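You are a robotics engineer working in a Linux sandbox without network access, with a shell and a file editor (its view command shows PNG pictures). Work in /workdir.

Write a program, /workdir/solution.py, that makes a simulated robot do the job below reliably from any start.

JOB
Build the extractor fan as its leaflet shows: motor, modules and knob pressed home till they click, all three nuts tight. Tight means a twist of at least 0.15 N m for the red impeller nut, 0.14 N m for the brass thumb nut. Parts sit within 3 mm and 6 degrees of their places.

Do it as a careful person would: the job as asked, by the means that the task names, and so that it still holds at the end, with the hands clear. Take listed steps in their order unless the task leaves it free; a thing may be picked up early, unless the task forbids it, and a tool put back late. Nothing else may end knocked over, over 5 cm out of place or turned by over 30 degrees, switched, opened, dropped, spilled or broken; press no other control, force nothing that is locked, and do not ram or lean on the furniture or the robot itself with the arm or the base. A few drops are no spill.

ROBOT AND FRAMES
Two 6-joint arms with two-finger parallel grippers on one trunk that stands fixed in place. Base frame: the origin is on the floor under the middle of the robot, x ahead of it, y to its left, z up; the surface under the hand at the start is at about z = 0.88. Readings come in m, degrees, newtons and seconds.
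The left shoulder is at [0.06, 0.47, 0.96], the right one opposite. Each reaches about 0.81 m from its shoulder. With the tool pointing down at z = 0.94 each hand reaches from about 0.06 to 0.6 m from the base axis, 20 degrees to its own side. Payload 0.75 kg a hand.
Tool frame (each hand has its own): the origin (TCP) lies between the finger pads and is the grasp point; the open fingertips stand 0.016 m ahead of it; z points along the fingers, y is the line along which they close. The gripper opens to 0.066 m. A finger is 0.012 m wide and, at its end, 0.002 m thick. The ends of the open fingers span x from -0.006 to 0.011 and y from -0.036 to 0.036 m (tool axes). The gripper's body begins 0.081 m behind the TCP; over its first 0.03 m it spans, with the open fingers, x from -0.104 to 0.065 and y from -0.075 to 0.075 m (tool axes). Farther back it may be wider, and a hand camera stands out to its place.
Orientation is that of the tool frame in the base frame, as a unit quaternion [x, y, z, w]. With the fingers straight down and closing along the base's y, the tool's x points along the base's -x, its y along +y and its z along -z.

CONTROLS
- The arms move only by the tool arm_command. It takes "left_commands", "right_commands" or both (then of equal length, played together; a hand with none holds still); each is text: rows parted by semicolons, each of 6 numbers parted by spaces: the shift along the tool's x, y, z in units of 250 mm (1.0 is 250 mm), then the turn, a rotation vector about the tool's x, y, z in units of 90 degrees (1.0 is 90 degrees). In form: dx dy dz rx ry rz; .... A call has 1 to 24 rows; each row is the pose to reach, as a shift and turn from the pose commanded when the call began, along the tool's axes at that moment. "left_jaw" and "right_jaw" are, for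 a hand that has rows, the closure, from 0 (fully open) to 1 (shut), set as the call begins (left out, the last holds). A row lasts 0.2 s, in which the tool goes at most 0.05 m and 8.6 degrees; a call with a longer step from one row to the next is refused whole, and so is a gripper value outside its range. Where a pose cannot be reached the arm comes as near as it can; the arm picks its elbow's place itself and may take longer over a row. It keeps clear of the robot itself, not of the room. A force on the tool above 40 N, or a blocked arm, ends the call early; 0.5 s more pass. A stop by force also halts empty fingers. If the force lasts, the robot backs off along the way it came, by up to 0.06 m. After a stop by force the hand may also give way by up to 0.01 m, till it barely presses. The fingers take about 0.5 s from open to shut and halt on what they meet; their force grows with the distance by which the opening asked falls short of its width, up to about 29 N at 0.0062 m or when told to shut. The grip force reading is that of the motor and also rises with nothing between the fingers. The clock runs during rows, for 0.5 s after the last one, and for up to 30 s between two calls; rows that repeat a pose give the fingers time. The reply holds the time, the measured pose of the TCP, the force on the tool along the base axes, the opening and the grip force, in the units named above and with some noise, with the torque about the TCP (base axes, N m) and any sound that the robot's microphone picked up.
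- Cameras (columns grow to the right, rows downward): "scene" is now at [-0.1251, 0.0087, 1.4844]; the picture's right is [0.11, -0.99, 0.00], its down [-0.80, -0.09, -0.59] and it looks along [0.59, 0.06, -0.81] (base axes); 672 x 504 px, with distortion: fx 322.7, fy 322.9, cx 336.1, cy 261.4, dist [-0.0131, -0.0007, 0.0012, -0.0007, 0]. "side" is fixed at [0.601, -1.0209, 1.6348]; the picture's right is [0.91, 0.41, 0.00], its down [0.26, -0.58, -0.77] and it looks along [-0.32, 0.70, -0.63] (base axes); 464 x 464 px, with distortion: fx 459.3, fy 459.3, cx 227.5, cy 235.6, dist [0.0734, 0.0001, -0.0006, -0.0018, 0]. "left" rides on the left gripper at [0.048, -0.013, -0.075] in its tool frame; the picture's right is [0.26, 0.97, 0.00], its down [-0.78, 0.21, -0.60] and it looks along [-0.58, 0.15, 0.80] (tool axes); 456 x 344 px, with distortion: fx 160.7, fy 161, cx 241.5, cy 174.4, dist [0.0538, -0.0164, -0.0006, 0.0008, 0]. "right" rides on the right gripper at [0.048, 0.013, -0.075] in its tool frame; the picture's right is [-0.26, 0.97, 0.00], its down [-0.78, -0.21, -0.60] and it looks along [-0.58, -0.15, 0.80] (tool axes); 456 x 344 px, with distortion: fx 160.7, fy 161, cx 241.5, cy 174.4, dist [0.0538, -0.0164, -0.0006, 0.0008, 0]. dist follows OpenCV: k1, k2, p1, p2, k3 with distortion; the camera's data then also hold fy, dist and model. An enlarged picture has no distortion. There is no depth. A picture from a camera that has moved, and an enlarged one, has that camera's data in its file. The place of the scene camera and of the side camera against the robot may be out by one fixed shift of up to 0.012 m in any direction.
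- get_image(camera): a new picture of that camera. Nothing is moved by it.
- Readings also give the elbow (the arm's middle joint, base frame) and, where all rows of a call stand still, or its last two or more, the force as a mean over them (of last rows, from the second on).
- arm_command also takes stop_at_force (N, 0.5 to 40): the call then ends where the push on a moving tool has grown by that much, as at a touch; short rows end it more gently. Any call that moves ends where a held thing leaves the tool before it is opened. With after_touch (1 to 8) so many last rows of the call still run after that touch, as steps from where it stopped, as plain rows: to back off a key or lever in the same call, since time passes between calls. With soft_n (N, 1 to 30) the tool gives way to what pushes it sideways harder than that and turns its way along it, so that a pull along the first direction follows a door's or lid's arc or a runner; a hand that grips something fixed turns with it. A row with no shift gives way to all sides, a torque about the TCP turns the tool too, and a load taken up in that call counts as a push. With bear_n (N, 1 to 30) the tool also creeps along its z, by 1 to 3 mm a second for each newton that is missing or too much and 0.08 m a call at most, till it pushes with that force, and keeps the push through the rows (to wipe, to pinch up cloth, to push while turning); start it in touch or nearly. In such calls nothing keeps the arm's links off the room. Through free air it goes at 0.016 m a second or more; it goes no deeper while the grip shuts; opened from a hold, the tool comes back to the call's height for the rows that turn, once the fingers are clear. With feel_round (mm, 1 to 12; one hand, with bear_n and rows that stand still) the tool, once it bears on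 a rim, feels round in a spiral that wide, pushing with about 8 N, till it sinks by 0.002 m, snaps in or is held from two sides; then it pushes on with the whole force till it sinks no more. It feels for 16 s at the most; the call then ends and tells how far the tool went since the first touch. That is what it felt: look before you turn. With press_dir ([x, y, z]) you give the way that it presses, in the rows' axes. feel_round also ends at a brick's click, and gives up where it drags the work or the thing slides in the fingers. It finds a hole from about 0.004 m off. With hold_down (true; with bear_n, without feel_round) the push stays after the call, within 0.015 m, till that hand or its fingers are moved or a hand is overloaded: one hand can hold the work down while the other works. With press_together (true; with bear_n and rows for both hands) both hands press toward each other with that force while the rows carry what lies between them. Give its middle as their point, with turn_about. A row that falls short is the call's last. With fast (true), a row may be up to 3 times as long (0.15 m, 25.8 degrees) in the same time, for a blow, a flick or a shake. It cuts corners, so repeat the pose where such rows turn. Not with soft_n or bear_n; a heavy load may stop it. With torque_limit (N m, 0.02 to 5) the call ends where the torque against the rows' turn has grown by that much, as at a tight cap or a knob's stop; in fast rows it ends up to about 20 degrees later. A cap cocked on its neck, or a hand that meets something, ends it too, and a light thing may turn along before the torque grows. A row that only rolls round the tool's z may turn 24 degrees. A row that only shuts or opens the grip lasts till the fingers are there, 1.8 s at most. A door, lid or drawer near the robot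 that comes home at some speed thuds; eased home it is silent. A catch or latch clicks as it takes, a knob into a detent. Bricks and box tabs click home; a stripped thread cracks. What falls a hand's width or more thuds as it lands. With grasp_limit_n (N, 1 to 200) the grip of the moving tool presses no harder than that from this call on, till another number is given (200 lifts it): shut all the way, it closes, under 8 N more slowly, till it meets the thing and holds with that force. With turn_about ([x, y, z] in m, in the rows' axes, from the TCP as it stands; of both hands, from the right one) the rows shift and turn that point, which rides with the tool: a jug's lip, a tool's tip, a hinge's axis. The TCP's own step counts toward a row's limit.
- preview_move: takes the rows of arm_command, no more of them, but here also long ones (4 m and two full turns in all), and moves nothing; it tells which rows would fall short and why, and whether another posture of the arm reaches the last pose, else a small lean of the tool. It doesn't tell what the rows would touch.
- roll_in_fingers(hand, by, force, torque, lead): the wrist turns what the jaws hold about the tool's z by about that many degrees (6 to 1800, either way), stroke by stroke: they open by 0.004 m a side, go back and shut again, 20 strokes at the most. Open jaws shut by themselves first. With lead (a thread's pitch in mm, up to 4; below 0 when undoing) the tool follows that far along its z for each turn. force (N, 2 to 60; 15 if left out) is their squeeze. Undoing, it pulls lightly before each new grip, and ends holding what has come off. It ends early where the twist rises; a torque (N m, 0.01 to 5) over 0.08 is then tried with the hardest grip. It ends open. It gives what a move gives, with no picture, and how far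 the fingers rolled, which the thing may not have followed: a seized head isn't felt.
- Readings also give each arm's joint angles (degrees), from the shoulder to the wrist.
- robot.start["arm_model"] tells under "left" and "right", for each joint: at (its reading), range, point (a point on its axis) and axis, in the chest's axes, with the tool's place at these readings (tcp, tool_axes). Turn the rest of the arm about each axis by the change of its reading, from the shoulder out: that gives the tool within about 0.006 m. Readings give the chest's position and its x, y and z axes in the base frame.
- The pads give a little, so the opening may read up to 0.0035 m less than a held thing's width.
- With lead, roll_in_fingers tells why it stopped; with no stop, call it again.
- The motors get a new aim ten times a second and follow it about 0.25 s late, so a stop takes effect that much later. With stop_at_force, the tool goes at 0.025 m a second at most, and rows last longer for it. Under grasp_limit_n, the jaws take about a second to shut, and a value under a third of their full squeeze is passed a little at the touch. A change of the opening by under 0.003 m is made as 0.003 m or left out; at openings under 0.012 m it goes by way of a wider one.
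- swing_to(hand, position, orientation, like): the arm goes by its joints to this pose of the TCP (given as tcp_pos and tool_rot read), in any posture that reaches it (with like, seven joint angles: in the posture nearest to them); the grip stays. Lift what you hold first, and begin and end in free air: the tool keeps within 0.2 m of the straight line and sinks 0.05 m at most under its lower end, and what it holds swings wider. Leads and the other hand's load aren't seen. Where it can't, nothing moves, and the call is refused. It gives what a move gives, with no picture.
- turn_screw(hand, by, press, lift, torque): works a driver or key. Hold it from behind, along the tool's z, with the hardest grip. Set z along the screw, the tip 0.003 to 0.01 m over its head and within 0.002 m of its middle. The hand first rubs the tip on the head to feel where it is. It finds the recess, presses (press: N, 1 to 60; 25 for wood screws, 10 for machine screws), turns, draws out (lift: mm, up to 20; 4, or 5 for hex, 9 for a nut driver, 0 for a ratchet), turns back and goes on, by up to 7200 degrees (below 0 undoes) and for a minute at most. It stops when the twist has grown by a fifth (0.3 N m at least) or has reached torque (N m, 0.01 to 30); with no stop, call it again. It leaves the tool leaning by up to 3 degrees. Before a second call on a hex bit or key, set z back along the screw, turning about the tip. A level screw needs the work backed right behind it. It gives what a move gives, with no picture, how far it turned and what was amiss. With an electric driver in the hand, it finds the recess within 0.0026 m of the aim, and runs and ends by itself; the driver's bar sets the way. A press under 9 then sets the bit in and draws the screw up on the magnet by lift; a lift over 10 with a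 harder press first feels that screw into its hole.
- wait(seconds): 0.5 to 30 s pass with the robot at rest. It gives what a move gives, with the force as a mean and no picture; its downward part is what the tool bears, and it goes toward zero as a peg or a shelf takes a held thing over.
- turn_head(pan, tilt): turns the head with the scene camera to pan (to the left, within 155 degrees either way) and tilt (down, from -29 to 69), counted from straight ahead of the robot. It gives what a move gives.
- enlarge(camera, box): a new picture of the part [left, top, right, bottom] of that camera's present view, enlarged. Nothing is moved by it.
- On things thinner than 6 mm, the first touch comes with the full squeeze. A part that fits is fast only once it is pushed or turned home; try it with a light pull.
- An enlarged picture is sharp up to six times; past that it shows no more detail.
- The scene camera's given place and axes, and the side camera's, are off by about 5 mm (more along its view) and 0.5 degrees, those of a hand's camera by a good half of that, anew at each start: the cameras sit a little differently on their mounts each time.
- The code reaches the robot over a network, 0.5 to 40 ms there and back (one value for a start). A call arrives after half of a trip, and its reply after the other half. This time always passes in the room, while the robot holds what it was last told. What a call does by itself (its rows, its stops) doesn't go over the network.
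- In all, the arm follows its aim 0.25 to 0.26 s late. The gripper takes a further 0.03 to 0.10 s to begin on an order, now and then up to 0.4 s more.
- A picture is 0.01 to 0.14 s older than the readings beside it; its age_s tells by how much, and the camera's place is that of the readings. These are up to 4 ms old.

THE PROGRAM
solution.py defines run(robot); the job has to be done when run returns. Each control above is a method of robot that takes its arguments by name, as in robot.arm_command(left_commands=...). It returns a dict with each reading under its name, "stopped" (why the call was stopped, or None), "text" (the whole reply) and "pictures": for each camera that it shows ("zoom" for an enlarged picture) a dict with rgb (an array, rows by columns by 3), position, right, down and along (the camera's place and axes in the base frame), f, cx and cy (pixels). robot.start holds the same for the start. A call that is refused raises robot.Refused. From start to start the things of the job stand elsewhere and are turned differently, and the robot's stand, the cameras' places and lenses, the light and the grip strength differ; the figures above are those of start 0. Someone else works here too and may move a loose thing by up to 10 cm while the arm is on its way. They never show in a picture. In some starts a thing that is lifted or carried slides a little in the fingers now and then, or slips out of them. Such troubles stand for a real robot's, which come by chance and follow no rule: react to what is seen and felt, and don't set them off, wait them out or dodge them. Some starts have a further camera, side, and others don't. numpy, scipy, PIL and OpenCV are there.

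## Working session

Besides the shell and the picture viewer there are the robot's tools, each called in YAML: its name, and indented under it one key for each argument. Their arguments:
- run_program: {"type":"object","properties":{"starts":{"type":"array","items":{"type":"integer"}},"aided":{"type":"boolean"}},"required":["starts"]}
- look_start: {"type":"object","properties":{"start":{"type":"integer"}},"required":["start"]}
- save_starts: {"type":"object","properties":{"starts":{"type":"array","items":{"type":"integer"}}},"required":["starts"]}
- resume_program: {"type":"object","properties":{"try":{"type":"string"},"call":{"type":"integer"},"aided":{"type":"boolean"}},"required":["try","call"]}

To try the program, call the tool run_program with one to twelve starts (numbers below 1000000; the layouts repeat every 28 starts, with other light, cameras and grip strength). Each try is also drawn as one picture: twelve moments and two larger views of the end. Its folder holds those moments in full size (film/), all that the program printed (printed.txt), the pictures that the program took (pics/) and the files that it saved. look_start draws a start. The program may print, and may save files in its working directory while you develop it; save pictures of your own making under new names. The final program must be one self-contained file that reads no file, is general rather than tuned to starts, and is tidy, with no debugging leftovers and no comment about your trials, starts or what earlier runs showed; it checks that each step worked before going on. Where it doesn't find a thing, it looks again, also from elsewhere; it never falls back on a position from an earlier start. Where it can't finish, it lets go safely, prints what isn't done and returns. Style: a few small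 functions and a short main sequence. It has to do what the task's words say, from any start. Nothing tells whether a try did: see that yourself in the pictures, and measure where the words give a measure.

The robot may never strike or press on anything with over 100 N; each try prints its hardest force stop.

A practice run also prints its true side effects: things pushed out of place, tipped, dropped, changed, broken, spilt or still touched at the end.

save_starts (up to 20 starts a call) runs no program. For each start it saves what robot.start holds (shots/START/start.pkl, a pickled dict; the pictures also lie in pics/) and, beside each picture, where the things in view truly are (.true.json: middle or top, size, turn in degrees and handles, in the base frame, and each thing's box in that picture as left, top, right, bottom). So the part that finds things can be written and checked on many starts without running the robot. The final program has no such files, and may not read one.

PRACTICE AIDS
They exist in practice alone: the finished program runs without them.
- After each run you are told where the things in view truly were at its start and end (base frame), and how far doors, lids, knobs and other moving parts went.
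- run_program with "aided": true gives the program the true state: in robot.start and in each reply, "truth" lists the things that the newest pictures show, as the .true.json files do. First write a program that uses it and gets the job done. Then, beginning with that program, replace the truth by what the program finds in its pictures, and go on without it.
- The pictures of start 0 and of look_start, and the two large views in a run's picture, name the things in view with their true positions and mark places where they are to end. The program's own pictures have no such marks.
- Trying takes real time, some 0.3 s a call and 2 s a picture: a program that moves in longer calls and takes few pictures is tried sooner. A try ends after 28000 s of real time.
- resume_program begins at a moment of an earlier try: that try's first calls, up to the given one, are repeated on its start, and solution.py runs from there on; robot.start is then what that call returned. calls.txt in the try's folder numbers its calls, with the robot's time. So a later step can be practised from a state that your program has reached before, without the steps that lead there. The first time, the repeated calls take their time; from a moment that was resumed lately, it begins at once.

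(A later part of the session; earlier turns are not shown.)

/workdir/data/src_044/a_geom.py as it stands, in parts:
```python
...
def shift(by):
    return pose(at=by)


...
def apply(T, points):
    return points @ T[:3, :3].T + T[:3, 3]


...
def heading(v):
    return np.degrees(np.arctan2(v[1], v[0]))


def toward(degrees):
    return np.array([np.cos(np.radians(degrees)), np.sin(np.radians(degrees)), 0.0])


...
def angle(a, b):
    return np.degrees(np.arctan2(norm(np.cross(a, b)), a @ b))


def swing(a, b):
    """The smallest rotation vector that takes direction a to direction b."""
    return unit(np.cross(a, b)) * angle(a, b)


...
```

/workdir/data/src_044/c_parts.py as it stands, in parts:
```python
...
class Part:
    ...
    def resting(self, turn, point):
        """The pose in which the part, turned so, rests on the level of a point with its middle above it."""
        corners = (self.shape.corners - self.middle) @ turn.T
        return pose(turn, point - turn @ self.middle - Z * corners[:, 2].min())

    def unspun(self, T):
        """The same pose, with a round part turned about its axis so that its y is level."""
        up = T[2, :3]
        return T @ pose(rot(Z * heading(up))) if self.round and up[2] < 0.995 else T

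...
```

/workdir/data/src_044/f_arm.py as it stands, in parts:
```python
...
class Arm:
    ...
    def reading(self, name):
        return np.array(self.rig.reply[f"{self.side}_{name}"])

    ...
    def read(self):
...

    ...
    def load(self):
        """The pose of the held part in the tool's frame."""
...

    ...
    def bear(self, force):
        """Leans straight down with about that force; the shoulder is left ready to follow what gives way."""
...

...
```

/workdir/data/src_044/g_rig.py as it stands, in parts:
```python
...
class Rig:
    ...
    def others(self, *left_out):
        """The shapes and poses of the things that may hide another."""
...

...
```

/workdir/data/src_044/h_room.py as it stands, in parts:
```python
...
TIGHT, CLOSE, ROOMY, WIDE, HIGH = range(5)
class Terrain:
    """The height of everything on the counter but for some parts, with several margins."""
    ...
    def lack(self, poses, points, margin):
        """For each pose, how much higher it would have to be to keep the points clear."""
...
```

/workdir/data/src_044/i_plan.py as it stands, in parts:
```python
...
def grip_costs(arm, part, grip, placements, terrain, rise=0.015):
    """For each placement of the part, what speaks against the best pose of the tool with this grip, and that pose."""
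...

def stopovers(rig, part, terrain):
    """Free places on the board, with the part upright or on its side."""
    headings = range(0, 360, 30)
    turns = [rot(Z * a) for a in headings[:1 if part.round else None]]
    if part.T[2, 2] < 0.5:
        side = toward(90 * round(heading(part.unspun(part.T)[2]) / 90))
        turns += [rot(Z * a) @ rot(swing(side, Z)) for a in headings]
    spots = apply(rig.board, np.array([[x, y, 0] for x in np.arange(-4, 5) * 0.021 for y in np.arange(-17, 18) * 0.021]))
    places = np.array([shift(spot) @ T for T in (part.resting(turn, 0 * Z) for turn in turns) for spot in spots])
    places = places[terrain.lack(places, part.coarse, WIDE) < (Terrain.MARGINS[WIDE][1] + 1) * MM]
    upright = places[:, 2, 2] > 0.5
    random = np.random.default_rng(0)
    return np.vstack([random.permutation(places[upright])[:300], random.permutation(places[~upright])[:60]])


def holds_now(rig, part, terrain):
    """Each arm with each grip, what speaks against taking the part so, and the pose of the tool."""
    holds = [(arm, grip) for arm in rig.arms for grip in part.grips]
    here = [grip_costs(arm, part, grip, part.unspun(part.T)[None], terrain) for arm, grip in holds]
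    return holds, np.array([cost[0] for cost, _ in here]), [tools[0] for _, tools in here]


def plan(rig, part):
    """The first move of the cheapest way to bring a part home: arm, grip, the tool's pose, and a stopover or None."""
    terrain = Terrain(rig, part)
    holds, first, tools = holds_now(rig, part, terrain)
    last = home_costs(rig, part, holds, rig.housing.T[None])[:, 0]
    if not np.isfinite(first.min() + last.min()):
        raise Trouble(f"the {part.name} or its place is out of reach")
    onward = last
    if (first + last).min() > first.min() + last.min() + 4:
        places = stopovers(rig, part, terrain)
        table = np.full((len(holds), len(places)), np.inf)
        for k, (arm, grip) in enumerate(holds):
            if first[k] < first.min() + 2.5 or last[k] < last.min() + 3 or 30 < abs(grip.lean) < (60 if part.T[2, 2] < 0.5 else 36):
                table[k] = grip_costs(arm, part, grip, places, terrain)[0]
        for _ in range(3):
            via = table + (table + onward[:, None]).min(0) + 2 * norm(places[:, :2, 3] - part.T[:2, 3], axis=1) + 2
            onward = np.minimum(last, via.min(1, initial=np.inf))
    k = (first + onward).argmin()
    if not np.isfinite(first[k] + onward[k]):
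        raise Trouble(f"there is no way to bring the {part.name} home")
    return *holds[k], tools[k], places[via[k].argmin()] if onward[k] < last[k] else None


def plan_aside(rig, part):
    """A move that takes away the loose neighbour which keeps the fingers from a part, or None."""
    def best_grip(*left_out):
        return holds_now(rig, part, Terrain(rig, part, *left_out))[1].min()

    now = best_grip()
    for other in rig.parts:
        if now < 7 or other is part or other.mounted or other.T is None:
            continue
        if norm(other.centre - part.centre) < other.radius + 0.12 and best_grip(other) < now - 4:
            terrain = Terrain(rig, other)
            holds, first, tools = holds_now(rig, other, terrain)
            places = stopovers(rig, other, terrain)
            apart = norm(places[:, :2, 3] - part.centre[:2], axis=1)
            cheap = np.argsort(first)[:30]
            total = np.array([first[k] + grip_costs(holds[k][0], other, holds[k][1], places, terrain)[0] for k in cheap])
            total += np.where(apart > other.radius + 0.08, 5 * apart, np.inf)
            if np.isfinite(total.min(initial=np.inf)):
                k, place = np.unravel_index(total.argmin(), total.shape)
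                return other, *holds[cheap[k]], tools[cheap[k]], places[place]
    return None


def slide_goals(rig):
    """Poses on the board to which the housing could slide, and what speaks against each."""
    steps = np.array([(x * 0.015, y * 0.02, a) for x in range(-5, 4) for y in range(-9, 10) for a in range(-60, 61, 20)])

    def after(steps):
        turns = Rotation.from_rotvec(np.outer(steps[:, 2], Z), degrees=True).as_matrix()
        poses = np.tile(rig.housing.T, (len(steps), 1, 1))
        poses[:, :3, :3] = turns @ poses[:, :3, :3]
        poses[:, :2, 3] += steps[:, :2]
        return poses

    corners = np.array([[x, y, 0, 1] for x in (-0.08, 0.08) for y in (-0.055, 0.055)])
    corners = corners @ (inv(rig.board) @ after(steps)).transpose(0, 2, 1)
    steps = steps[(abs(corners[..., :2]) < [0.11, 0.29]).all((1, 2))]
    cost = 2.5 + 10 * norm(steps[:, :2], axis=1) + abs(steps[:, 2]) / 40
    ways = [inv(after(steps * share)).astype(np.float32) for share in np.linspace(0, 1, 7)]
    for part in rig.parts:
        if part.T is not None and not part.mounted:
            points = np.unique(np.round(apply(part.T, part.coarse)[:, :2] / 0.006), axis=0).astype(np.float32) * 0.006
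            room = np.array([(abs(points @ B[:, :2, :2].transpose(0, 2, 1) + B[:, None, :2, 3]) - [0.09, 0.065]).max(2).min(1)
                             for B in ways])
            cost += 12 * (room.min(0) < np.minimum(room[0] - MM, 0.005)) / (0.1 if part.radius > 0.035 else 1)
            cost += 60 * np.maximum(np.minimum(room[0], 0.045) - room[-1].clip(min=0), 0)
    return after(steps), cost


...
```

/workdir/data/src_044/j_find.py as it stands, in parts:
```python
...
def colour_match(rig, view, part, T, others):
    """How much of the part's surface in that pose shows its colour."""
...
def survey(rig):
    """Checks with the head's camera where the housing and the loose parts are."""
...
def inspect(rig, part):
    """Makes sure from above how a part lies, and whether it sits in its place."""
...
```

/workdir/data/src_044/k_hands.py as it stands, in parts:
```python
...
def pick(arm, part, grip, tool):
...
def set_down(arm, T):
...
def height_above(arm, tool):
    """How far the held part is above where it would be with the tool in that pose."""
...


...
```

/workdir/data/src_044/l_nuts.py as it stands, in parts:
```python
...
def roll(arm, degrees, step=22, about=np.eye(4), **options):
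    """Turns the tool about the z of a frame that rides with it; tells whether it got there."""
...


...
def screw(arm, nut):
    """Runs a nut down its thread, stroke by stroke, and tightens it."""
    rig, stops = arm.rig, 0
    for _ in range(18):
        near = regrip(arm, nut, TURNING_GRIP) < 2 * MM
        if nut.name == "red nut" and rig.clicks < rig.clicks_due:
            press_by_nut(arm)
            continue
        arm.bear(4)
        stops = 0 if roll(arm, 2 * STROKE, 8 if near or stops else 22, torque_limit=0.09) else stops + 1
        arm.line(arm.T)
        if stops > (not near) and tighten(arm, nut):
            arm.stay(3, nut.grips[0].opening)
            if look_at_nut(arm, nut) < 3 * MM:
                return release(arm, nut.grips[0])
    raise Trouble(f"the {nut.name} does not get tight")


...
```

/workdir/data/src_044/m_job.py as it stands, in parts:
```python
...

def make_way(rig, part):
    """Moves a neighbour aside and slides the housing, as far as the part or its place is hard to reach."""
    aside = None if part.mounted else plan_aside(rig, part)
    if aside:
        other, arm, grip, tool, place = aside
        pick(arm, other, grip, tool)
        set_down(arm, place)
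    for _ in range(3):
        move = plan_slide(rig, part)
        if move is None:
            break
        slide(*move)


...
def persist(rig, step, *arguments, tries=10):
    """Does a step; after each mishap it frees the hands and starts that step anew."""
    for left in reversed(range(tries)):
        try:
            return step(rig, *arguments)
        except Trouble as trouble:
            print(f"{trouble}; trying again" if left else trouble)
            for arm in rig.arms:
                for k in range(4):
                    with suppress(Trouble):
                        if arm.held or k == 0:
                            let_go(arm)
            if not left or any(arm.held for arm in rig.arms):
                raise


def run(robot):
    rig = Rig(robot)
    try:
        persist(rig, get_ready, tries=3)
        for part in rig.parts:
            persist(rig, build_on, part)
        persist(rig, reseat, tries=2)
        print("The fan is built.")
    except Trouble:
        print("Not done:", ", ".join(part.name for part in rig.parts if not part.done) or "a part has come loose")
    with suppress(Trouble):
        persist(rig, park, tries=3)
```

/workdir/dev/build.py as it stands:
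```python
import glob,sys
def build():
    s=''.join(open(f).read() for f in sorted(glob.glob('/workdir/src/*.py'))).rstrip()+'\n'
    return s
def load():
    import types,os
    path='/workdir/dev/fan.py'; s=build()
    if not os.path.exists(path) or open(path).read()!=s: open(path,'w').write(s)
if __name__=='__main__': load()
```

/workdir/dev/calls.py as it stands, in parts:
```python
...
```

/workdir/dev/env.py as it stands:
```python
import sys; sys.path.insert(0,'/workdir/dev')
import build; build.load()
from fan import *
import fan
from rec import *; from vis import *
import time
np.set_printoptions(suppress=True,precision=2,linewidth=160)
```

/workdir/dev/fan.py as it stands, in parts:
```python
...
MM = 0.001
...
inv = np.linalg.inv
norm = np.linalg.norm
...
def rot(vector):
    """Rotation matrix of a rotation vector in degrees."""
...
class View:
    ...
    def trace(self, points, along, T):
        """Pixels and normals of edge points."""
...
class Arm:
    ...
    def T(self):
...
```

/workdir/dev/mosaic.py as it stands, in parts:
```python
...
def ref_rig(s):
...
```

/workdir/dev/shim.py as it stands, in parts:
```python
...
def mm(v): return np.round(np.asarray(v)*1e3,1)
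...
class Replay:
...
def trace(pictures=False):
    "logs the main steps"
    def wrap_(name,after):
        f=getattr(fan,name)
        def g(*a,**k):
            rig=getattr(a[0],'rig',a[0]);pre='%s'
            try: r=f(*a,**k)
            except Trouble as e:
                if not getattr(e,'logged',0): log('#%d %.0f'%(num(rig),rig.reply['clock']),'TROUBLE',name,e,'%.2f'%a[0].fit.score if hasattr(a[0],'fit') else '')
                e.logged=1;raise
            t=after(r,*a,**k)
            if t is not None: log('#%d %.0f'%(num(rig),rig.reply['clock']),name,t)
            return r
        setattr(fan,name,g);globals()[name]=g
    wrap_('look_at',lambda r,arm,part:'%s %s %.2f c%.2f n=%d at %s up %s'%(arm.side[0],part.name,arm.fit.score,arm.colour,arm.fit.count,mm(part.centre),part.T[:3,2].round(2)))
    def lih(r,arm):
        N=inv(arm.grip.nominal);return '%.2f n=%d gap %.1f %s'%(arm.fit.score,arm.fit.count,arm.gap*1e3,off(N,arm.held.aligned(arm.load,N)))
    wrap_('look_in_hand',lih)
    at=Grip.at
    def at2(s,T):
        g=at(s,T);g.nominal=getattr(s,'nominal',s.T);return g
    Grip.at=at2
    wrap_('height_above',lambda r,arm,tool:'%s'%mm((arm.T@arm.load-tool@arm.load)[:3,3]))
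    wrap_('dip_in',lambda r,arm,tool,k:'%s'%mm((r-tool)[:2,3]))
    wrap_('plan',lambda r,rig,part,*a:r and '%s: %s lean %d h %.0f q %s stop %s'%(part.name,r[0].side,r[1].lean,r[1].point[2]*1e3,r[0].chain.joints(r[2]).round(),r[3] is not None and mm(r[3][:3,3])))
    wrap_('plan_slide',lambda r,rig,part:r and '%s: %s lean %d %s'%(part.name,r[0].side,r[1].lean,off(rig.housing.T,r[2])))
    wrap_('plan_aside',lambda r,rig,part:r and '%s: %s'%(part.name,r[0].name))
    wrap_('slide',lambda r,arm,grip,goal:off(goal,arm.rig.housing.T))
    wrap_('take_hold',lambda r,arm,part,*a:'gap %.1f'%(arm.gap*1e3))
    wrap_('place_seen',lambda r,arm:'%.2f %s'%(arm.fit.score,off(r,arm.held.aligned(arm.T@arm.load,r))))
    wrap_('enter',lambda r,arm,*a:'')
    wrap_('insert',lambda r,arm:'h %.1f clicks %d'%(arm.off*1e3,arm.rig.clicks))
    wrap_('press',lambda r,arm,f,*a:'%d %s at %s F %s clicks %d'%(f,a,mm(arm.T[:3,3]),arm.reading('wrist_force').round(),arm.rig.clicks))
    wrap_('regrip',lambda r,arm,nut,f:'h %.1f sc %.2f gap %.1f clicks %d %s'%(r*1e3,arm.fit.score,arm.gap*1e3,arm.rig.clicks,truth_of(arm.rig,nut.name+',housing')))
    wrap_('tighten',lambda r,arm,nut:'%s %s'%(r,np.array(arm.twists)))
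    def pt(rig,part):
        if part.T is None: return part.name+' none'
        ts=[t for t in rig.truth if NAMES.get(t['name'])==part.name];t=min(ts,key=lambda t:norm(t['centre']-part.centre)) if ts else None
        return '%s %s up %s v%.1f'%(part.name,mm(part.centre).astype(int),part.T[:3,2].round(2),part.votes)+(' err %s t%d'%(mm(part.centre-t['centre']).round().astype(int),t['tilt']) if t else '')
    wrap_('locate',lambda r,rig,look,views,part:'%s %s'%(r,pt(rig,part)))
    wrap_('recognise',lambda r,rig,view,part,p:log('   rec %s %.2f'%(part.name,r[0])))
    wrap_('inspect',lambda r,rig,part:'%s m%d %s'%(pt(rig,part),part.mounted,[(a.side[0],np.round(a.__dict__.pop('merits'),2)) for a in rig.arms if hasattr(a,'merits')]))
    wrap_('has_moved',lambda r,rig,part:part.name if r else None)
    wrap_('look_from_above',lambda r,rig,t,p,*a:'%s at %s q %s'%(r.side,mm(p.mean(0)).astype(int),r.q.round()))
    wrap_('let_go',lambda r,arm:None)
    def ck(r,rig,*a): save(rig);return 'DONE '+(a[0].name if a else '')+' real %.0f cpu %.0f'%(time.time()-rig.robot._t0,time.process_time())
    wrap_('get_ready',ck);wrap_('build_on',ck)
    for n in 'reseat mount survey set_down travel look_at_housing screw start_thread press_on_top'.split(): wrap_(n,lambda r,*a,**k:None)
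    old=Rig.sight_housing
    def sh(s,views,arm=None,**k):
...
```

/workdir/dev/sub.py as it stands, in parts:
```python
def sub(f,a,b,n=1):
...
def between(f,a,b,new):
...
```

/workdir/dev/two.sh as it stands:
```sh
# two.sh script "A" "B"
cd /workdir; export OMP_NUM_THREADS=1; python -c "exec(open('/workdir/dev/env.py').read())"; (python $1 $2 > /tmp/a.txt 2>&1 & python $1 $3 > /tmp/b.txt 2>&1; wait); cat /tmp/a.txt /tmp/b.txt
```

```bash
cd /workdir; grep -c "pop" runs/039_*/log.txt runs/038_*/log.txt | tr '\n' ' '; for s in 1 11 37 39; do echo "== $s"; sed -n '/DONE impeller/,/DONE red nut/p' runs/044_start$s/log.txt | grep -E "  >|regrip|tighten|press|plan|place_seen" | sed 's/housi.*//' | cut -c1-125 | tail -22; done
```

```text
runs/039_start0/log.txt:3 runs/039_start10/log.txt:0 runs/039_start2/log.txt:9 runs/039_start3/log.txt:0 runs/039_start4/log.txt:3 runs/039_start6/log.txt:0 runs/039_start7/log.txt:3 runs/039_start8/log.txt:3 runs/038_start1/log.txt:0 runs/038_start12/log.txt:0 runs/038_start5/log.txt:0 runs/038_start9/log.txt:3 == 1
#189 183 plan red nut: right lean 24 h 9 q [ 47. -31. 151. -18.  56.  43.] stop [ 291.1 -334.2  889. ]
#206 202 plan red nut: right lean 0 h 9 q [ 29.  -9. 130.   1.  59.  -2.] stop False
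#218 215 place_seen 0.80 [ 0.  -1.3 25.4] mm [-0.1 -0.4 -0. ] deg
#221 216 place_seen 0.82 [-0.2 -0.6 21.7] mm [-0.  -0.4 -0. ] deg
#235 237 regrip h 7.0 sc 0.66 gap 22.8 clicks 1 red n[ 333 -152  960] y31 t0 
#243 251 regrip h 5.9 sc 0.66 gap 22.8 clicks 1 red n[ 333 -151  959] y91 t0 
#253 268 regrip h 4.9 sc 0.69 gap 22.6 clicks 1 red n[ 334 -152  958] y154 t0 
#255   > ['heard: pop']
#257   > ['heard: snap']
#263 283 regrip h 3.7 sc 0.70 gap 22.6 clicks 1 red n[ 334 -151  957] y-146 t0 
#271 297 regrip h 2.7 sc 0.69 gap 22.6 clicks 1 red n[ 333 -152  956] y-85 t0 
#286 317 regrip h 1.6 sc 0.71 gap 22.6 clicks 1 red n[ 333 -151  955] y-25 t0 
#300 342 regrip h 0.6 sc 0.69 gap 22.6 clicks 1 red n[ 333 -151  954] y35 t0 
#303   > ['stopped in row 10 (right hand): the torque grew by the amount asked; the commanded pose is now the measured on']
#309 359 regrip h 0.3 sc 0.67 gap 22.8 clicks 1 red n[ 333 -151  953] y144 t0 
#314 366 tighten True [0.16 0.37 0.47]
== 11
#206 243 plan_slide red nut: right lean -12 [80.2 13.9  0. ] mm [ 0.  0. 60.] deg
#218 264 plan red nut: right lean 0 h 9 q [ 27.  33.  78. -21.  44.  41.] stop False
#232 281 place_seen 0.74 [-1.3 -1.8 25.7] mm [-0.9  0.1  0. ] deg
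#235 283 place_seen 0.76 [-0.4  0.2 20.4] mm [-0.3 -0.  -0. ] deg
#252 310 regrip h 7.1 sc 0.66 gap 22.9 clicks 1 red n[ 474 -173  960] y-137 t0 
#266 330 regrip h 5.6 sc 0.68 gap 22.6 clicks 1 red n[ 474 -173  959] y-71 t0 
#282 351 regrip h 5.1 sc 0.65 gap 22.9 clicks 1 red n[ 474 -173  958] y-10 t0 
#284   > ['heard: pop']
#286   > ['heard: snap']
#290 364 regrip h 3.8 sc 0.65 gap 22.6 clicks 1 red n[ 474 -173  957] y50 t0 
#299 381 regrip h 3.0 sc 0.63 gap 22.9 clicks 1 red n[ 474 -173  956] y111 t0 
#317 404 regrip h 1.7 sc 0.66 gap 22.9 clicks 1 red n[ 474 -174  955] y171 t0 
#333 432 regrip h 0.8 sc 0.65 gap 22.9 clicks 1 red n[ 473 -175  954] y-129 t0 
#336   > ['stopped in row 10 (right hand): the torque grew by the amount asked; the commanded pose is now the measured on']
#350 458 regrip h -0.3 sc 0.62 gap 22.9 clicks 1 red n[ 473 -174  953] y-23 t0 
#356 466 tighten True [0.14 0.29 0.39 0.4 ]
== 37
#226 240 plan_slide red nut: right lean 0 [80.  -0.9  0. ] mm [ 0.  0. -0.] deg
#237 258 plan red nut: right lean 0 h 9 q [ 23.  -5. 126.  -0.  59.  -7.] stop False
#249 271 place_seen 0.76 [ 3.3  0.6 24.2] mm [-0.6 -0.8 -0. ] deg
#252 272 place_seen 0.74 [-1.   1.6 22.2] mm [ 0.  -0.4 -0. ] deg
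#266 294 regrip h 6.7 sc 0.71 gap 22.6 clicks 1 red n[ 427 -128  960] y-59 t0 
#277 310 regrip h 5.5 sc 0.72 gap 22.6 clicks 1 red n[ 426 -129  959] y0 t0 
#279   > ['heard: pop']
#281   > ['heard: snap']
#291 330 regrip h 4.8 sc 0.71 gap 22.6 clicks 1 red n[ 426 -128  958] y60 t0 
#303 346 regrip h 3.6 sc 0.70 gap 22.6 clicks 1 red n[ 426 -128  957] y120 t0 
#305   > ['heard: pop']
#307   > ['heard: snap']
#313 363 regrip h 2.5 sc 0.71 gap 22.6 clicks 1 red n[ 426 -128  956] y180 t0 
#324 380 regrip h 1.4 sc 0.70 gap 22.9 clicks 1 red n[ 426 -128  955] y-120 t0 
#336 402 regrip h 0.6 sc 0.73 gap 22.9 clicks 1 red n[ 426 -128  954] y-60 t0 
#339   > ['stopped in row 9 (right hand): the torque grew by the amount asked; the commanded pose is now the measured one']
#345 418 regrip h -0.2 sc 0.69 gap 22.9 clicks 1 red n[ 426 -128  953] y52 t0 
#350 425 tighten True [0.24 0.33 0.27]
== 39
#211 245 plan_slide red nut: right lean 0 [80.4 12.7  0. ] mm [ 0.  0. 60.] deg
#223 269 plan red nut: right lean 0 h 9 q [ 27.  32.  79. -22.  42.  42.] stop False
#236 285 place_seen 0.76 [ 2.5 -0.5 27.9] mm [-0.2 -0.4  0. ] deg
#239 287 place_seen 0.78 [ 1.  -0.9 21.3] mm [ 0.1 -0.2 -0. ] deg
#241   > ['heard: pop']
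#251 309 regrip h 8.3 sc 0.72 gap 22.9 clicks 0 red n[ 467 -169  961] y-134 t1 
#260 321 press 1 () at [ 467.  -167.6  961.2] F [-14. -11.  31.] clicks 0
#272 333 regrip h 8.4 sc 0.66 gap 22.9 clicks 0 red n[ 467 -170  961] y-130 t0 
#281   > ['heard: snap', 'stopped in row 6 (right hand): the force on the tool passed its limit at 40 N (the readings are fro
#281 345 press 1 () at [ 465.9 -168.   961.8] F [-9. -6. -0.] clicks 1
#292 356 regrip h 7.2 sc 0.65 gap 22.7 clicks 1 red n[ 467 -170  960] y-129 t0 
#294   > ['heard: pop']
#296   > ['heard: snap']
#302 373 regrip h 6.1 sc 0.64 gap 22.7 clicks 1 red n[ 466 -170  959] y-69 t0 
#310 387 regrip h 5.3 sc 0.65 gap 22.7 clicks 1 red n[ 466 -170  958] y-8 t0 
#320 402 regrip h 3.8 sc 0.63 gap 22.7 clicks 1 red n[ 466 -170  957] y53 t0 
#328 416 regrip h 3.0 sc 0.61 gap 22.7 clicks 1 red n[ 466 -171  956] y113 t0 
#338 434 regrip h 1.8 sc 0.61 gap 22.9 clicks 1 red n[ 466 -171  955] y174 t0 
#350 454 regrip h 0.6 sc 0.63 gap 22.7 clicks 1 red n[ 466 -171  954] y-128 t0 
#353   > ['stopped in row 10 (right hand): the torque grew by the amount asked; the commanded pose is now the measured on']
#362 479 regrip h -0.1 sc 0.69 gap 23.1 clicks 1 red n[ 465 -171  953] y-21 t0 
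#368 487 tighten True [0.22 0.31 0.38 0.46]
```

```bash
cd /workdir && cat > dev/strokes.py <<'E'
exec(open('/workdir/dev/env.py').read())
import glob,sys,rec,pickle,shim
rows=[]
for d in sorted(sum((glob.glob('/workdir/runs/%s*'%a) for a in sys.argv[1:]),[])):
    _,L=rec.load(d);txt=open(d+'/log.txt').read().splitlines()
    a=[int(l[1:].split()[0]) for l in txt if 'DONE impeller' in l];b=[int(l[1:].split()[0]) for l in txt if 'DONE red nut' in l]
    if not b: continue
    rig=pickle.load(open(d+'/ck_%04d.pkl'%b[0],'rb'))
    for l in txt:
        if ' regrip ' in l and a[0]<int(l[1:].split()[0])<b[0]:
            n=int(l[1:].split()[0]);h=float(l.split()[4])
            if 'torque_limit' not in L[n+2][2]: continue
            side='left' if 'left_commands' in L[n+2][2] else 'right';arm=rig.arms[side=='right']
            m=n+2
            while 'torque_limit' in L[m+1][2]: m+=1
            def st(k):
                rig.reply=L[k][3];return arm.T,arm.q,arm.reading('wrist_force'),arm.reading('moment')
            def tr(k,nm): return next((np.array(t['centre']) for t in L[k][3].get('truth',[]) if nm in t['name']),np.full(3,np.nan))
            T0,q,F0,_=st(n);T1,_,F1,_=st(n+1);T2,_,F2,M2=st(m)
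            pop=any('pop' in L[k][3]['text'] for k in range(n,m+2))
            rows.append((d[-11:],n,pop,m>n+2,h,q[2],angle(T0[:3,2],-Z),angle(T2[:3,2],-Z),*(T1-T0)[:3,3]*1e3,*(T2-T1)[:3,3]*1e3,norm((tr(m,'red imp')-tr(n-1,'red imp'))[:2])*1e3,norm(F2[:2]),F2[2],norm(M2[:2])))
print('n',len(rows),'slow',sum(r[3] for r in rows),'pops',sum(r[2] for r in rows),'slow pops',sum(r[2] and r[3] for r in rows))
A=np.array([r[4:] for r in rows]);P=np.array([r[2] for r in rows])
np.set_printoptions(precision=1)
print('h elbow tilt0 tilt2 bear(xyz) roll(xyz) moved Fxy Fz Mxy')
for r in rows:
    if r[2]: print(r[0],r[1],np.array(r[4:]))
print('no pop mean',np.nanmean(A[~P],0),'\n       sd',np.nanstd(A[~P],0))
E
python dev/strokes.py 038 039 044 | tr -s ' '
```

```text
n 120 slow 31 pops 13 slow pops 0
h elbow tilt0 tilt2 bear(xyz) roll(xyz) moved Fxy Fz Mxy
/038_start9 280 [ 5.8 56.5 0.3 0.5 0.2 0.1 -0.7 1.5 -0.8 -2. 0. 4.7 10.9 0.2]
/039_start0 276 [ 4.7 56.4 0.2 0.4 -0.1 0.1 -0.1 0.9 0. -1.1 2.2 1.8 8.9 0.1]
/039_start4 241 [ 6.7 58.1 0.2 0.1 0.1 -0.1 0. 0.8 -1.2 -1.4 0. 6.6 7.3 0.2]
/039_start7 284 [ 4.9 54. 0.2 0.3 0. 0. 0.1 -0.3 -0.4 -1. 0. 11.3 2.9 0.3]
/039_start8 310 [ 5.1 53.3 0.2 0.5 0.2 -0. -0.1 -0.3 0.6 -1.4 0. 8.7 13.8 0.5]
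/044_start1 253 [ 4.9 89.4 0.1 0.4 0.1 0. -0. 0.6 -0. -1.1 0. 1.1 7.4 0.2]
044_start11 282 [ 5.1 59.2 0.1 0.3 0. 0. 0. 1.1 -0.5 -1.4 0. 5.7 7.9 0.3]
/044_start2 307 [ 6.5 50.1 0.4 0.3 0.4 -0.2 -0.3 1.1 0.5 -1.1 0. 0.4 8.1 0.3]
044_start30 291 [ 6.5 50.5 0.2 0.1 0.2 0.1 -0.4 -0.4 -0.7 -1.4 0. 3.9 10.7 0.3]
044_start37 277 [ 5.5 62.5 0.3 0.4 0.1 0. -0. 1.5 -0.5 -1. 1. 9.9 14.7 0.1]
044_start37 303 [ 3.6 62.7 0.1 0.1 0.1 0. 0. 0.6 -0.6 -1.2 0. 5.6 12.7 0.3]
044_start39 292 [ 7.2 61.2 0.1 0.1 0.3 0.1 -0.2 0.2 -0.5 -1.2 1. 4.7 12.7 0.2]
/044_start9 252 [ 5.8 62.2 0.1 0.1 0.1 0. -0.1 0.9 0. -1.3 1. 6.8 11.7 0.1]
no pop mean [ 3.7 60.4 0.2 0.3 0.1 -0. -0.1 0.1 -0.1 -1.2 0.4 7.5 6.4 0.3] 
 sd [2.1 8.4 0.2 0.2 0.1 0.1 0.2 0.4 0.4 0.3 0.6 5.3 4.4 0.1]
```

```bash
cd /workdir && grep -n "" runs/039_start3/log.txt | sed -n '/#80[0-9] /,$p' | grep -v -E "   housing|settle|   rec|regrip|torque grew" | cut -d: -f2- | cut -c1-150 | tail -48; python dev/calls.py 039_start3 940 946 | cut -c1-200
```

```text
#803 1040 take_hold gap 21.0
#806 1042 look_in_hand 0.79 n=91 gap 21.0 [-0.5  0.  -2.8] mm [-0.1  0.7  0. ] deg
#808 1046 look_in_hand 0.81 n=90 gap 21.0 [-0.6  0.  -2.5] mm [-0.2  0.5  0. ] deg
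#809 1046 place_seen 0.81 [ 3.2 -0.1 46.6] mm [1.5 1.  0. ] deg
#811 1048 look_in_hand 0.77 n=90 gap 21.0 [-0.6  0.  -2.5] mm [-0.3  0.6  0. ] deg
#812 1048 place_seen 0.77 [-0.9  0.3 19.5] mm [ 0.7 -0.7  0. ] deg
#818   > ['stopped in row 16 (right hand): the held thing left the tool; the commanded pose is now the measured one']
#920 1208 tighten True [0.09 0.35 0.2  0.32 0.29]
#926 1213 build_on DONE brass nut real 2381 cpu 111
#930 1220 look_from_above right at [ 259 -262  891] q [ 65. -17. 128. -22.  66.  28.]
#931 1220 inspect knob [ 261 -261  889] up [0.   0.02 1.  ] v0.8 err [-2 -3  2] t0 m0 [('r', array([0.52, 0.56]))]
#931 1220 plan knob: right lean 0 h 9 q [ 46.  -3. 126.  -1.  58.  28.] stop False
#933 1223 look_at r knob 0.72 c0.43 n=106 at [ 262.1 -262.2  888. ] up [-0.  0.  1.]
#935 1225 look_at r knob 0.71 c0.53 n=106 at [ 261.8 -262.   887.8] up [-0. -0.  1.]
#943   > ['stopped in row 1 (right hand): the force on the tool passed its limit at 51 N (the readings are from after the']
#943 1234 take_hold gap 16.5
#946 1236 look_in_hand 0.78 n=68 gap 16.5 [-2.4 -0.1 -4.9] mm [-0.2  0.3  0. ] deg
#948 1238 look_in_hand 0.62 n=68 gap 16.5 [-2.4 -0.1 -4.9] mm [-0.2  0.3  0. ] deg
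#949 1238 place_seen 0.62 [ 1.1  0.7 22.6] mm [-0.7 -0.7  0. ] deg
#951 1240 look_in_hand 0.67 n=66 gap 16.2 [-2.7 -0.2 -4.5] mm [-1.  1.  0.] deg
#952 1240 place_seen 0.67 [ 0.4  0.5 14.8] mm [-0.1 -1.6 -0. ] deg
#956   > ['heard: snap']
#956 1246 press 5 ((12, 20),) at [ 350.2 -151.7  993.1] F [-0.  1. 29.] clicks 5
#956 1246 enter 
#956 1246 press 5 () at [ 350.2 -151.7  993.1] F [-0.  1. 29.] clicks 5
#956 1246 height_above [-0.6 -0.3  0.1]
#959 1250 insert h 0.1 clicks 5
#959 1250 build_on DONE knob real 2459 cpu 113
PRINT The fan is built.
940 1231.2 arm_ r 5  [ 263.5 -253.2  906.3] [ 44.1  -4.4 126.3   4.8  56.5  29.1] F [-0. -1. 26.] M [-0.68  0.29 -0.02] g24.9 
941 1231.9 arm_ r 1  [ 263.4 -253.3  906.4] [ 44.2  -4.3 126.    4.7  57.   29.2] F [-7. -6.  2.] M [ 0.23 -0.22 -0.07] g24.3 
942 1233.0 arm_ r 3  [ 263.7 -253.   906.2] [ 44.1  -4.2 126.1   4.9  56.8  29.1] F [-3. -2. 29.] M [-0.74  0.23  0.01] g25.2 
943 1233.8 arm_ r 5 {'grasp_limit_n': 200, 'right_jaw': 1.0} [ 264.6 -255.   906.3] [ 44.   -4.3 126.1   4.4  57.   29. ] F [-3. -3.  3.] M [ 0.02 -0.32  0.11] g16.5 ['stopped in row 1 (right hand): t
944 1235.0 arm_ r 3  [ 263.  -256.7  912.5] [ 43.9  -4.8 125.3   4.2  59.2  28.7] F [ 1.  2. -9.] M [ 0.29 -0.21 -0.02] g16.5 
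945 1235.9 arm_ r 2  [ 260.3 -259.1  920.9] [ 43.9  -5.3 124.    4.2  62.6  28.7] F [  1.   1. -10.] M [ 0.35 -0.17 -0.03] g16.5 
```

```bash
cd /workdir && cat dev/sub.py && grep -n "\.fit\b\|arm\.off\b\|\.twists\|\.merits\|arm\.colour" src/*.py && cat dev/simplan.py
```

```text
def sub(f,a,b,n=1):
    f=f if f[0]=='/' else '/workdir/'+f
    s=open(f).read();assert a in s,(f,a[:60]);open(f,'w').write(s.replace(a,b,n))
def between(f,a,b,new):
    f='/workdir/'+f;s=open(f).read();i=s.index(a);j=s.index(b,i+1) if b else len(s);open(f,'w').write(s[:i]+new+s[j:])
src/g_rig.py:109:        self.fit = fit
src/h_room.py:146:    arm.fit = fit
src/j_find.py:272:    arm.merits = worth, afresh[0]
src/k_hands.py:7:    arm.fit = fit
src/k_hands.py:8:    arm.colour = colour_match(arm.rig, view, part, fit.T, arm.rig.others(part))
src/k_hands.py:9:    if fit.score * arm.colour ** 0.2 < 0.3:
src/k_hands.py:25:    arm.fit = fit
src/k_hands.py:128:    arm.fit = fit
src/k_hands.py:237:    arm.off = height_above(arm, tool)
src/l_nuts.py:32:    arm.fit = fit
src/l_nuts.py:81:    arm.twists = twists
import sys;exec(open('/workdir/dev/mosaic.py').read())
for s in map(int,sys.argv[1:]):
    rig=ref_rig(s);out=[];t0=time.time();tm=0
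    for p in rig.parts:
        if p.T is None: out.append(p.name[:4]+'?');continue
        txt=p.name[:4]+('_' if p.T[2,2]<.5 else '')+':'
        try:
            r=plan_aside(rig,p)
            if r: txt+='{%s}'%r[0].name[:5];r[0].T=r[-1]
            for k in range(3):
                t=time.time();r=plan_slide(rig,p);tm=max(tm,time.time()-t)
                if not r: break
                D=r[2]@inv(rig.housing.T);txt+='[%s%d %s %d]'%(r[0].side[0],r[1].lean,mm((r[2]-rig.housing.T)[:2,3]).astype(int),rotvec(D)[2].round());rig.move_housing(r[2])
            for k in range(5):
                t=time.time();arm,g,tool,stop=plan(rig,p);tm=max(tm,time.time()-t)
                txt+='%s%d '%(arm.side[0],g.lean)
                if stop is None: break
                p.T=stop
            T=rig.housing.T@p.home;txt+='%.2f'%norm((T[:3,3]-arm.chain.shoulder)[:2])
        except Trouble as e:
            holds,first,_=holds_now(rig,p,Terrain(rig,p));txt+='FAIL %s first %.1f kin %d d %s'%(str(e)[-5:],first.min(),sum(np.isfinite(posture_costs(a,p.unspun(p.T)@p.spins@g.T)).sum() for a,g in holds),[round(float(norm((p.centre-a.chain.shoulder)[:2])),2) for a in rig.arms])
        p.mounted=True;p.T=rig.housing.T@p.home;out.append(txt)
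        if p.name=='cover': rig.close_housing()
    print(s,'%.0fs max %.0f'%(time.time()-t0,tm),' | '.join(out),flush=True)
```

```bash
cd /workdir && cat > /tmp/e.py <<'E'
exec(open('/workdir/dev/sub.py').read())
sub('src/g_rig.py',"        self.fit = fit\n","")
sub('src/h_room.py',"    arm.fit = fit\n","")
sub('src/j_find.py',"    arm.merits = worth, afresh[0]\n","")
sub('src/k_hands.py',"""    arm.colour = colour_match(arm.rig, view, part, fit.T, arm.rig.others(part))
    if fit.score * arm.colour ** 0.2 < 0.3:""","""    if fit.score * colour_match(arm.rig, view, part, fit.T, arm.rig.others(part)) ** 0.2 < 0.3:""")
sub('src/k_hands.py',"    arm.fit = fit\n","",9)
sub('src/k_hands.py',"    arm.off = height_above(arm, tool)\n","")
sub('src/l_nuts.py',"    arm.fit = fit\n","")
sub('src/l_nuts.py',"    arm.twists = twists\n","")
sub('src/l_nuts.py',"    rig, stops = arm.rig, 0\n","    rig, stops, on_motor = arm.rig, 0, nut.name == \"red nut\"\n")
sub('src/l_nuts.py','        if nut.name == "red nut" and rig.clicks < rig.clicks_due:\n            press_by','        if on_motor and rig.clicks < rig.clicks_due:\n            press_by')
sub('src/l_nuts.py',"        arm.bear(4)\n","        arm.bear(2 if on_motor else 4)\n")
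between('src/i_plan.py',"def plan_aside","def slide_goals",'''def plan_move(rig, part, point, least):
    """Arm, part, grip, the tool's pose and a free place for moving a part at least so far from a point, or None."""
    terrain = Terrain(rig, part)
    holds, first, tools = holds_now(rig, part, terrain)
    places = stopovers(rig, part, terrain)
    apart = norm(places[:, :2, 3] - point[:2], axis=1)
    cheap = np.argsort(first)[:30]
    total = np.array([first[k] + grip_costs(holds[k][0], part, holds[k][1], places, terrain)[0] for k in cheap])
    total += np.where(apart > least, 5 * apart, np.inf)
    if not np.isfinite(total.min(initial=np.inf)):
        return None
    k, place = np.unravel_index(total.argmin(), total.shape)
    arm, grip = holds[cheap[k]]
    return arm, part, grip, tools[cheap[k]], places[place]


def plan_aside(rig, part):
    """A move that takes away the loose neighbour which keeps the fingers from a part, or None."""
    def best_grip(*left_out):
        return holds_now(rig, part, Terrain(rig, part, *left_out))[1].min()

    now = best_grip()
    for other in rig.parts:
        if now < 7 or other is part or other.mounted or other.T is None:
            continue
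        if norm(other.centre - part.centre) < other.radius + 0.12 and best_grip(other) < now - 4:
            move = plan_move(rig, other, part.centre, other.radius + 0.08)
            if move:
                return move
    return None


''')
between('src/i_plan.py',"def stopovers","def holds_now",'''def may_roll_off(rig, part, T):
    """Whether a round part in that pose lies on its side, a short roll from the board's edge."""
    track = apply(T, part.coarse.mean(0)) + np.outer([0, -0.014, 0.014], np.cross(Z, T[:3, 2]))
    on_board = (abs(apply(inv(rig.board), track)[:, :2]) < [0.11, 0.38]).all(1)
    return part.round and abs(T[2, 2]) < 0.2 and on_board[0] and not on_board.all()


def stopovers(rig, part, terrain):
    """Free places on the board, with the part upright or on its side."""
    headings = range(0, 360, 30)
    turns = [rot(Z * a) for a in headings[:1 if part.round else None]]
    if part.T[2, 2] < 0.5:
        side = toward(90 * round(heading(part.unspun(part.T)[2]) / 90))
        turns += [rot(Z * a) @ rot(swing(side, Z)) for a in headings]
    spots = apply(rig.board, np.array([[x, y, 0] for x in np.arange(-4, 5) * 0.021 for y in np.arange(-17, 18) * 0.021]))
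    places = np.array([shift(spot) @ T for T in (part.resting(turn, 0 * Z) for turn in turns) for spot in spots])
    places = places[terrain.lack(places, part.coarse, WIDE) < (Terrain.MARGINS[WIDE][1] + 1) * MM]
    upright = places[:, 2, 2] > 0.5
    random = np.random.default_rng(0)
    places = np.vstack([random.permutation(places[upright])[:300], random.permutation(places[~upright])[:60]])
    return places[[not may_roll_off(rig, part, T) for T in places]]


''')
between('src/m_job.py',"def make_way","    for _ in range(3):\n        move",'''def shift_part(arm, part, grip, tool, place):
    pick(arm, part, grip, tool)
    set_down(arm, place)


def secure(rig):
    """Takes what might roll off the board away from its edge."""
    survey(rig)
    for part in rig.parts:
        if part.T is not None and may_roll_off(rig, part, part.T):
            inspect(rig, part)
            move = plan_move(rig, part, part.centre, 0.04)
            if move:
                shift_part(*move)


def make_way(rig, part):
    """Moves a neighbour aside and slides the housing, as far as the part or its place is hard to reach."""
    aside = None if part.mounted else plan_aside(rig, part)
    if aside:
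        shift_part(*aside)
''')
sub('src/m_job.py',"        persist(rig, get_ready, tries=3)\n","        persist(rig, get_ready, tries=3)\n        persist(rig, secure)\n")
# shim: take the diagnostics from wrapped helpers
f='dev/shim.py'
sub(f,'''    "logs the main steps"
''','''    "logs the main steps"
    class Last: fit=None;colour=0;merits=[]
    def keep(name,put):
        f=getattr(fan,name)
        def g(*a,**k):
            r=f(*a,**k);put(r);return r
        setattr(fan,name,g)
    keep('register',lambda r:setattr(Last,'fit',r));keep('colour_match',lambda r:setattr(Last,'colour',r));keep('merit',Last.merits.append)
    keep('look_from_above',lambda r:Last.merits.clear())
    tw=[];rl=fan.roll
    def roll(arm,deg,*a,**k):
        r=rl(arm,deg,*a,**k)
        tw.append(arm.reading('moment')[2]) if deg==8 else tw.clear()
        return r
    fan.roll=roll
''')
s=open('/workdir/'+f).read()
s=s.replace("'%.2f'%a[0].fit.score if hasattr(a[0],'fit') else ''","'%.2f'%Last.fit.score if Last.fit else ''").replace('arm.fit','Last.fit').replace('s.fit.','Last.fit.').replace('arm.colour','Last.colour').replace('np.array(arm.twists)','np.array(tw)')
s=s.replace("'h %.1f clicks %d'%(arm.off*1e3,arm.rig.clicks)","'clicks %d'%arm.rig.clicks").replace("[(a.side[0],np.round(a.__dict__.pop('merits'),2)) for a in rig.arms if hasattr(a,'merits')]","np.round([Last.merits[0],max(Last.merits[1:],default=0)],2)")
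s=s.replace("'%s: %s'%(part.name,r[0].name))","'%s: %s'%(part.name,r[1].name))\n    wrap_('plan_move',lambda r,rig,part,*a:r and '%s: %s lean %d to %s up %s'%(part.name,r[0].side,r[2].lean,mm(r[4][:3,3]),r[4][:3,2].round(1)))")
open('/workdir/'+f,'w').write(s)
sub('dev/simplan.py',"txt+='{%s}'%r[0].name[:5];r[0].T=r[-1]","txt+='{%s}'%r[1].name[:5];r[1].T=r[-1]")
sub('dev/simplan.py',"    for p in rig.parts:\n","""    for p in rig.parts:
        if p.T is not None and may_roll_off(rig,p,p.T):
            r=plan_move(rig,p,p.centre,0.04);out.append('SECURE %s %s'%(p.name,r and (r[0].side,r[2].lean,mm(apply(inv(rig.board)@r[4],p.middle)),r[4][:3,2].round(1))))
            if r: p.T=r[4]
    for p in rig.parts:
""")
E
python /tmp/e.py && cat > /tmp/t.py <<'E'
import sys;exec(open('/workdir/dev/mosaic.py').read())
for s in [28,29,30,31,32,33,34,36,37,38,39,40,41]:
    rig=ref_rig(s)
    for p in rig.parts:
        if p.T is not None and may_roll_off(rig,p,p.T):
            r=plan_move(rig,p,p.centre,0.04);print(s,'SECURE %s %s %s'%(p.name,mm(apply(inv(rig.board)@p.T,p.coarse.mean(0))),r and (r[0].side,r[2].lean,mm(apply(inv(rig.board)@r[4],p.coarse.mean(0))),r[4][:3,2].round(1))))
print(rig.parts[1].coarse.mean(0))
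E
python /tmp/t.py
```

```text
32 SECURE capacitor [101.8 290.6   9.4] ('left', 90, array([-83.9, 167.9,   9.8]), array([-0.5,  0.9,  0. ]))
34 SECURE motor [-105.1 -145.7   20.6] ('right', -70, array([ -77.4, -116.4,   21.6]), array([-0.5,  0.9,  0. ]))
34 SECURE capacitor [100.7 107.5  10. ] ('left', 90, array([-62.8, 189. ,   9.8]), array([-1.,  0.,  0.]))
39 SECURE motor [-105.1  -15.6   20.6] ('right', 70, array([ -84. , -112.9,   21.6]), array([-0., -1.,  0.]))
40 SECURE capacitor [-106.    63.8    9. ] ('left', 90, array([-84.1, 146.9,   9.8]), array([0.5, 0.9, 0. ]))
41 SECURE motor [-102.3 -145.9   22.2] ('right', 70, array([ -72.6, -153.6,   21.6]), array([-0.9,  0.5,  0. ]))
[-0.   -0.    0.02]
```

```bash
cd /workdir && cat > /tmp/e.py <<'E'
exec(open('/workdir/dev/sub.py').read())
sub('src/i_plan.py',"""    track = apply(T, part.coarse.mean(0)) + np.outer([0, -0.014, 0.014], np.cross(Z, T[:3, 2]))
""","""    way = np.cross(Z, T[:3, 2]) * 0.65 * part.coarse[:, 0].max()
    track = apply(T, part.coarse.mean(0)) + np.outer([0, -1, 1], way)
""")
sub('src/i_plan.py',"    total += np.where(apart > least, 5 * apart, np.inf)\n","    total += np.where(apart > least, 5 * apart, np.inf) + 4 * (places[:, 2, 2] < 0.5)\n")
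E
python /tmp/e.py; python /tmp/t.py; bash dev/two.sh dev/simplan.py "28 32 39" "34 36 41" | cut -c1-330
```

```text
34 SECURE motor [-105.1 -145.7   20.6] ('right', -34, array([ -84.4, -168. ,   17.4]), array([0., 0., 1.]))
39 SECURE motor [-105.1  -15.6   20.6] ('right', 46, array([ -84.4, -126. ,   17.4]), array([0., 0., 1.]))
40 SECURE capacitor [-106.    63.8    9. ] ('left', 90, array([-84.1, 146.9,   9.8]), array([0.5, 0.9, 0. ]))
41 SECURE motor [-102.3 -145.9   22.2] ('right', 40, array([ -42.4, -168. ,   17.4]), array([0., 0., 1.]))
[-0.   -0.    0.02]
28 20s max 5 duct:r-12 0.58 | moto:r-12 0.58 | impe:r-24 0.58 | red :[r-24 [  0 -80] 0]r0 0.51 | humi_:l-78 r54 r0 0.48 | capa_:r46 r0 0.42 | time:l-12 r-12 0.44 | cove:l-24 0.60 | bras:r0 0.46 | bras:l0 0.51 | knob:r0 0.44
32 23s max 7 duct:r0 0.55 | moto:r0 0.55 | impe:r-12 0.55 | red :[r-24 [  45 -140] 0]r24 r0 0.49 | humi_:{cover}FAIL  home first 11.4 kin 8 d [0.63, 0.78] | capa_:l-40 r-12 0.56 | time:l-40 r-24 0.57 | cove:l-24 r-12 0.52 | bras:[r-12 [-45 -40] 60]r0 0.49 | bras:r0 0.45 | knob:r24 0.51
39 27s max 5 SECURE motor ('right', 46, array([ -84. , -126. ,   30.6]), array([0., 0., 1.])) | duct:r24 0.63 | moto:[r-24 [ 15 -80] 20]r-12 0.58 | impe:r-24 0.58 | red :[r0 [-15 -60] 40]r0 0.51 | humi_:l54 r-24 0.57 | capa_:l90 l46 r0 0.51 | time:l-34 r-12 0.54 | cove:l-24 r-12 0.52 | bras:[r-12 [ 15 -60] -60]r12 r0 0.51 | bras
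34 36s max 9 SECURE motor ('right', -34, array([ -84. , -168. ,   30.6]), array([0., 0., 1.])) | duct:r12 0.60 | moto:[r-24 [  30 -120] 20]r0 0.52 | impe:r-12 0.52 | red :r0 0.52 | humi_:l-90 l-40 r0 0.54 | capa_:{timer}l90 r40 r0 0.46 | time:l-12 r-12 0.50 | cove:l0 r12 0.51 | bras:[r-12 [-30 -20] -20]r0 0.48 | bras:r0 0.49 | k
36 33s max 7 duct:r12 0.60 | moto_:r-110 r34 r12 0.60 | impe:r-24 0.60 | red :[r-24 [  15 -180] -20]r0 0.50 | humi_:l78 l-40 r-24 0.58 | capa_:{cover}l-134 r54 r-12 0.54 | time:l-24 r-24 0.57 | cove:l-12 r-12 0.52 | bras:[r-12 [-45 -20] -60][r-12 [ 0 80] -40]r0 0.49 | bras:[r-12 [  0 -20] 40]r0 0.49 | knob:r-12 0.49
41 14s max 3 SECURE motor ('right', 40, array([ -42. , -168. ,   30.6]), array([0., 0., 1.])) | duct:r-12 0.58 | moto:r-12 0.58 | impe:r-24 0.58 | red :[r0 [  15 -100] 0]r0 0.51 | humi_:r46 r-12 0.47 | capa_:l-54 r0 0.41 | time:[r0 [-45 120] 20]l-12 0.55 | cove:l0 0.49 | bras:[l-12 [-15 -40] -20]r0 0.48 | bras:[r-12 [   0 -100] 
```

```bash
cd /workdir && cat > /tmp/e.py <<'E'
exec(open('/workdir/dev/sub.py').read())
sub('src/m_job.py',"        persist(rig, secure)\n","        with suppress(Trouble):\n            persist(rig, secure, tries=3)\n")
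E
python /tmp/e.py; python -c "
exec(open('/workdir/dev/env.py').read())
import shim; shim.trace()"; python -m pyflakes dev/fan.py 2>&1 | head
```

```text
python3.13: No module named pyflakes
```

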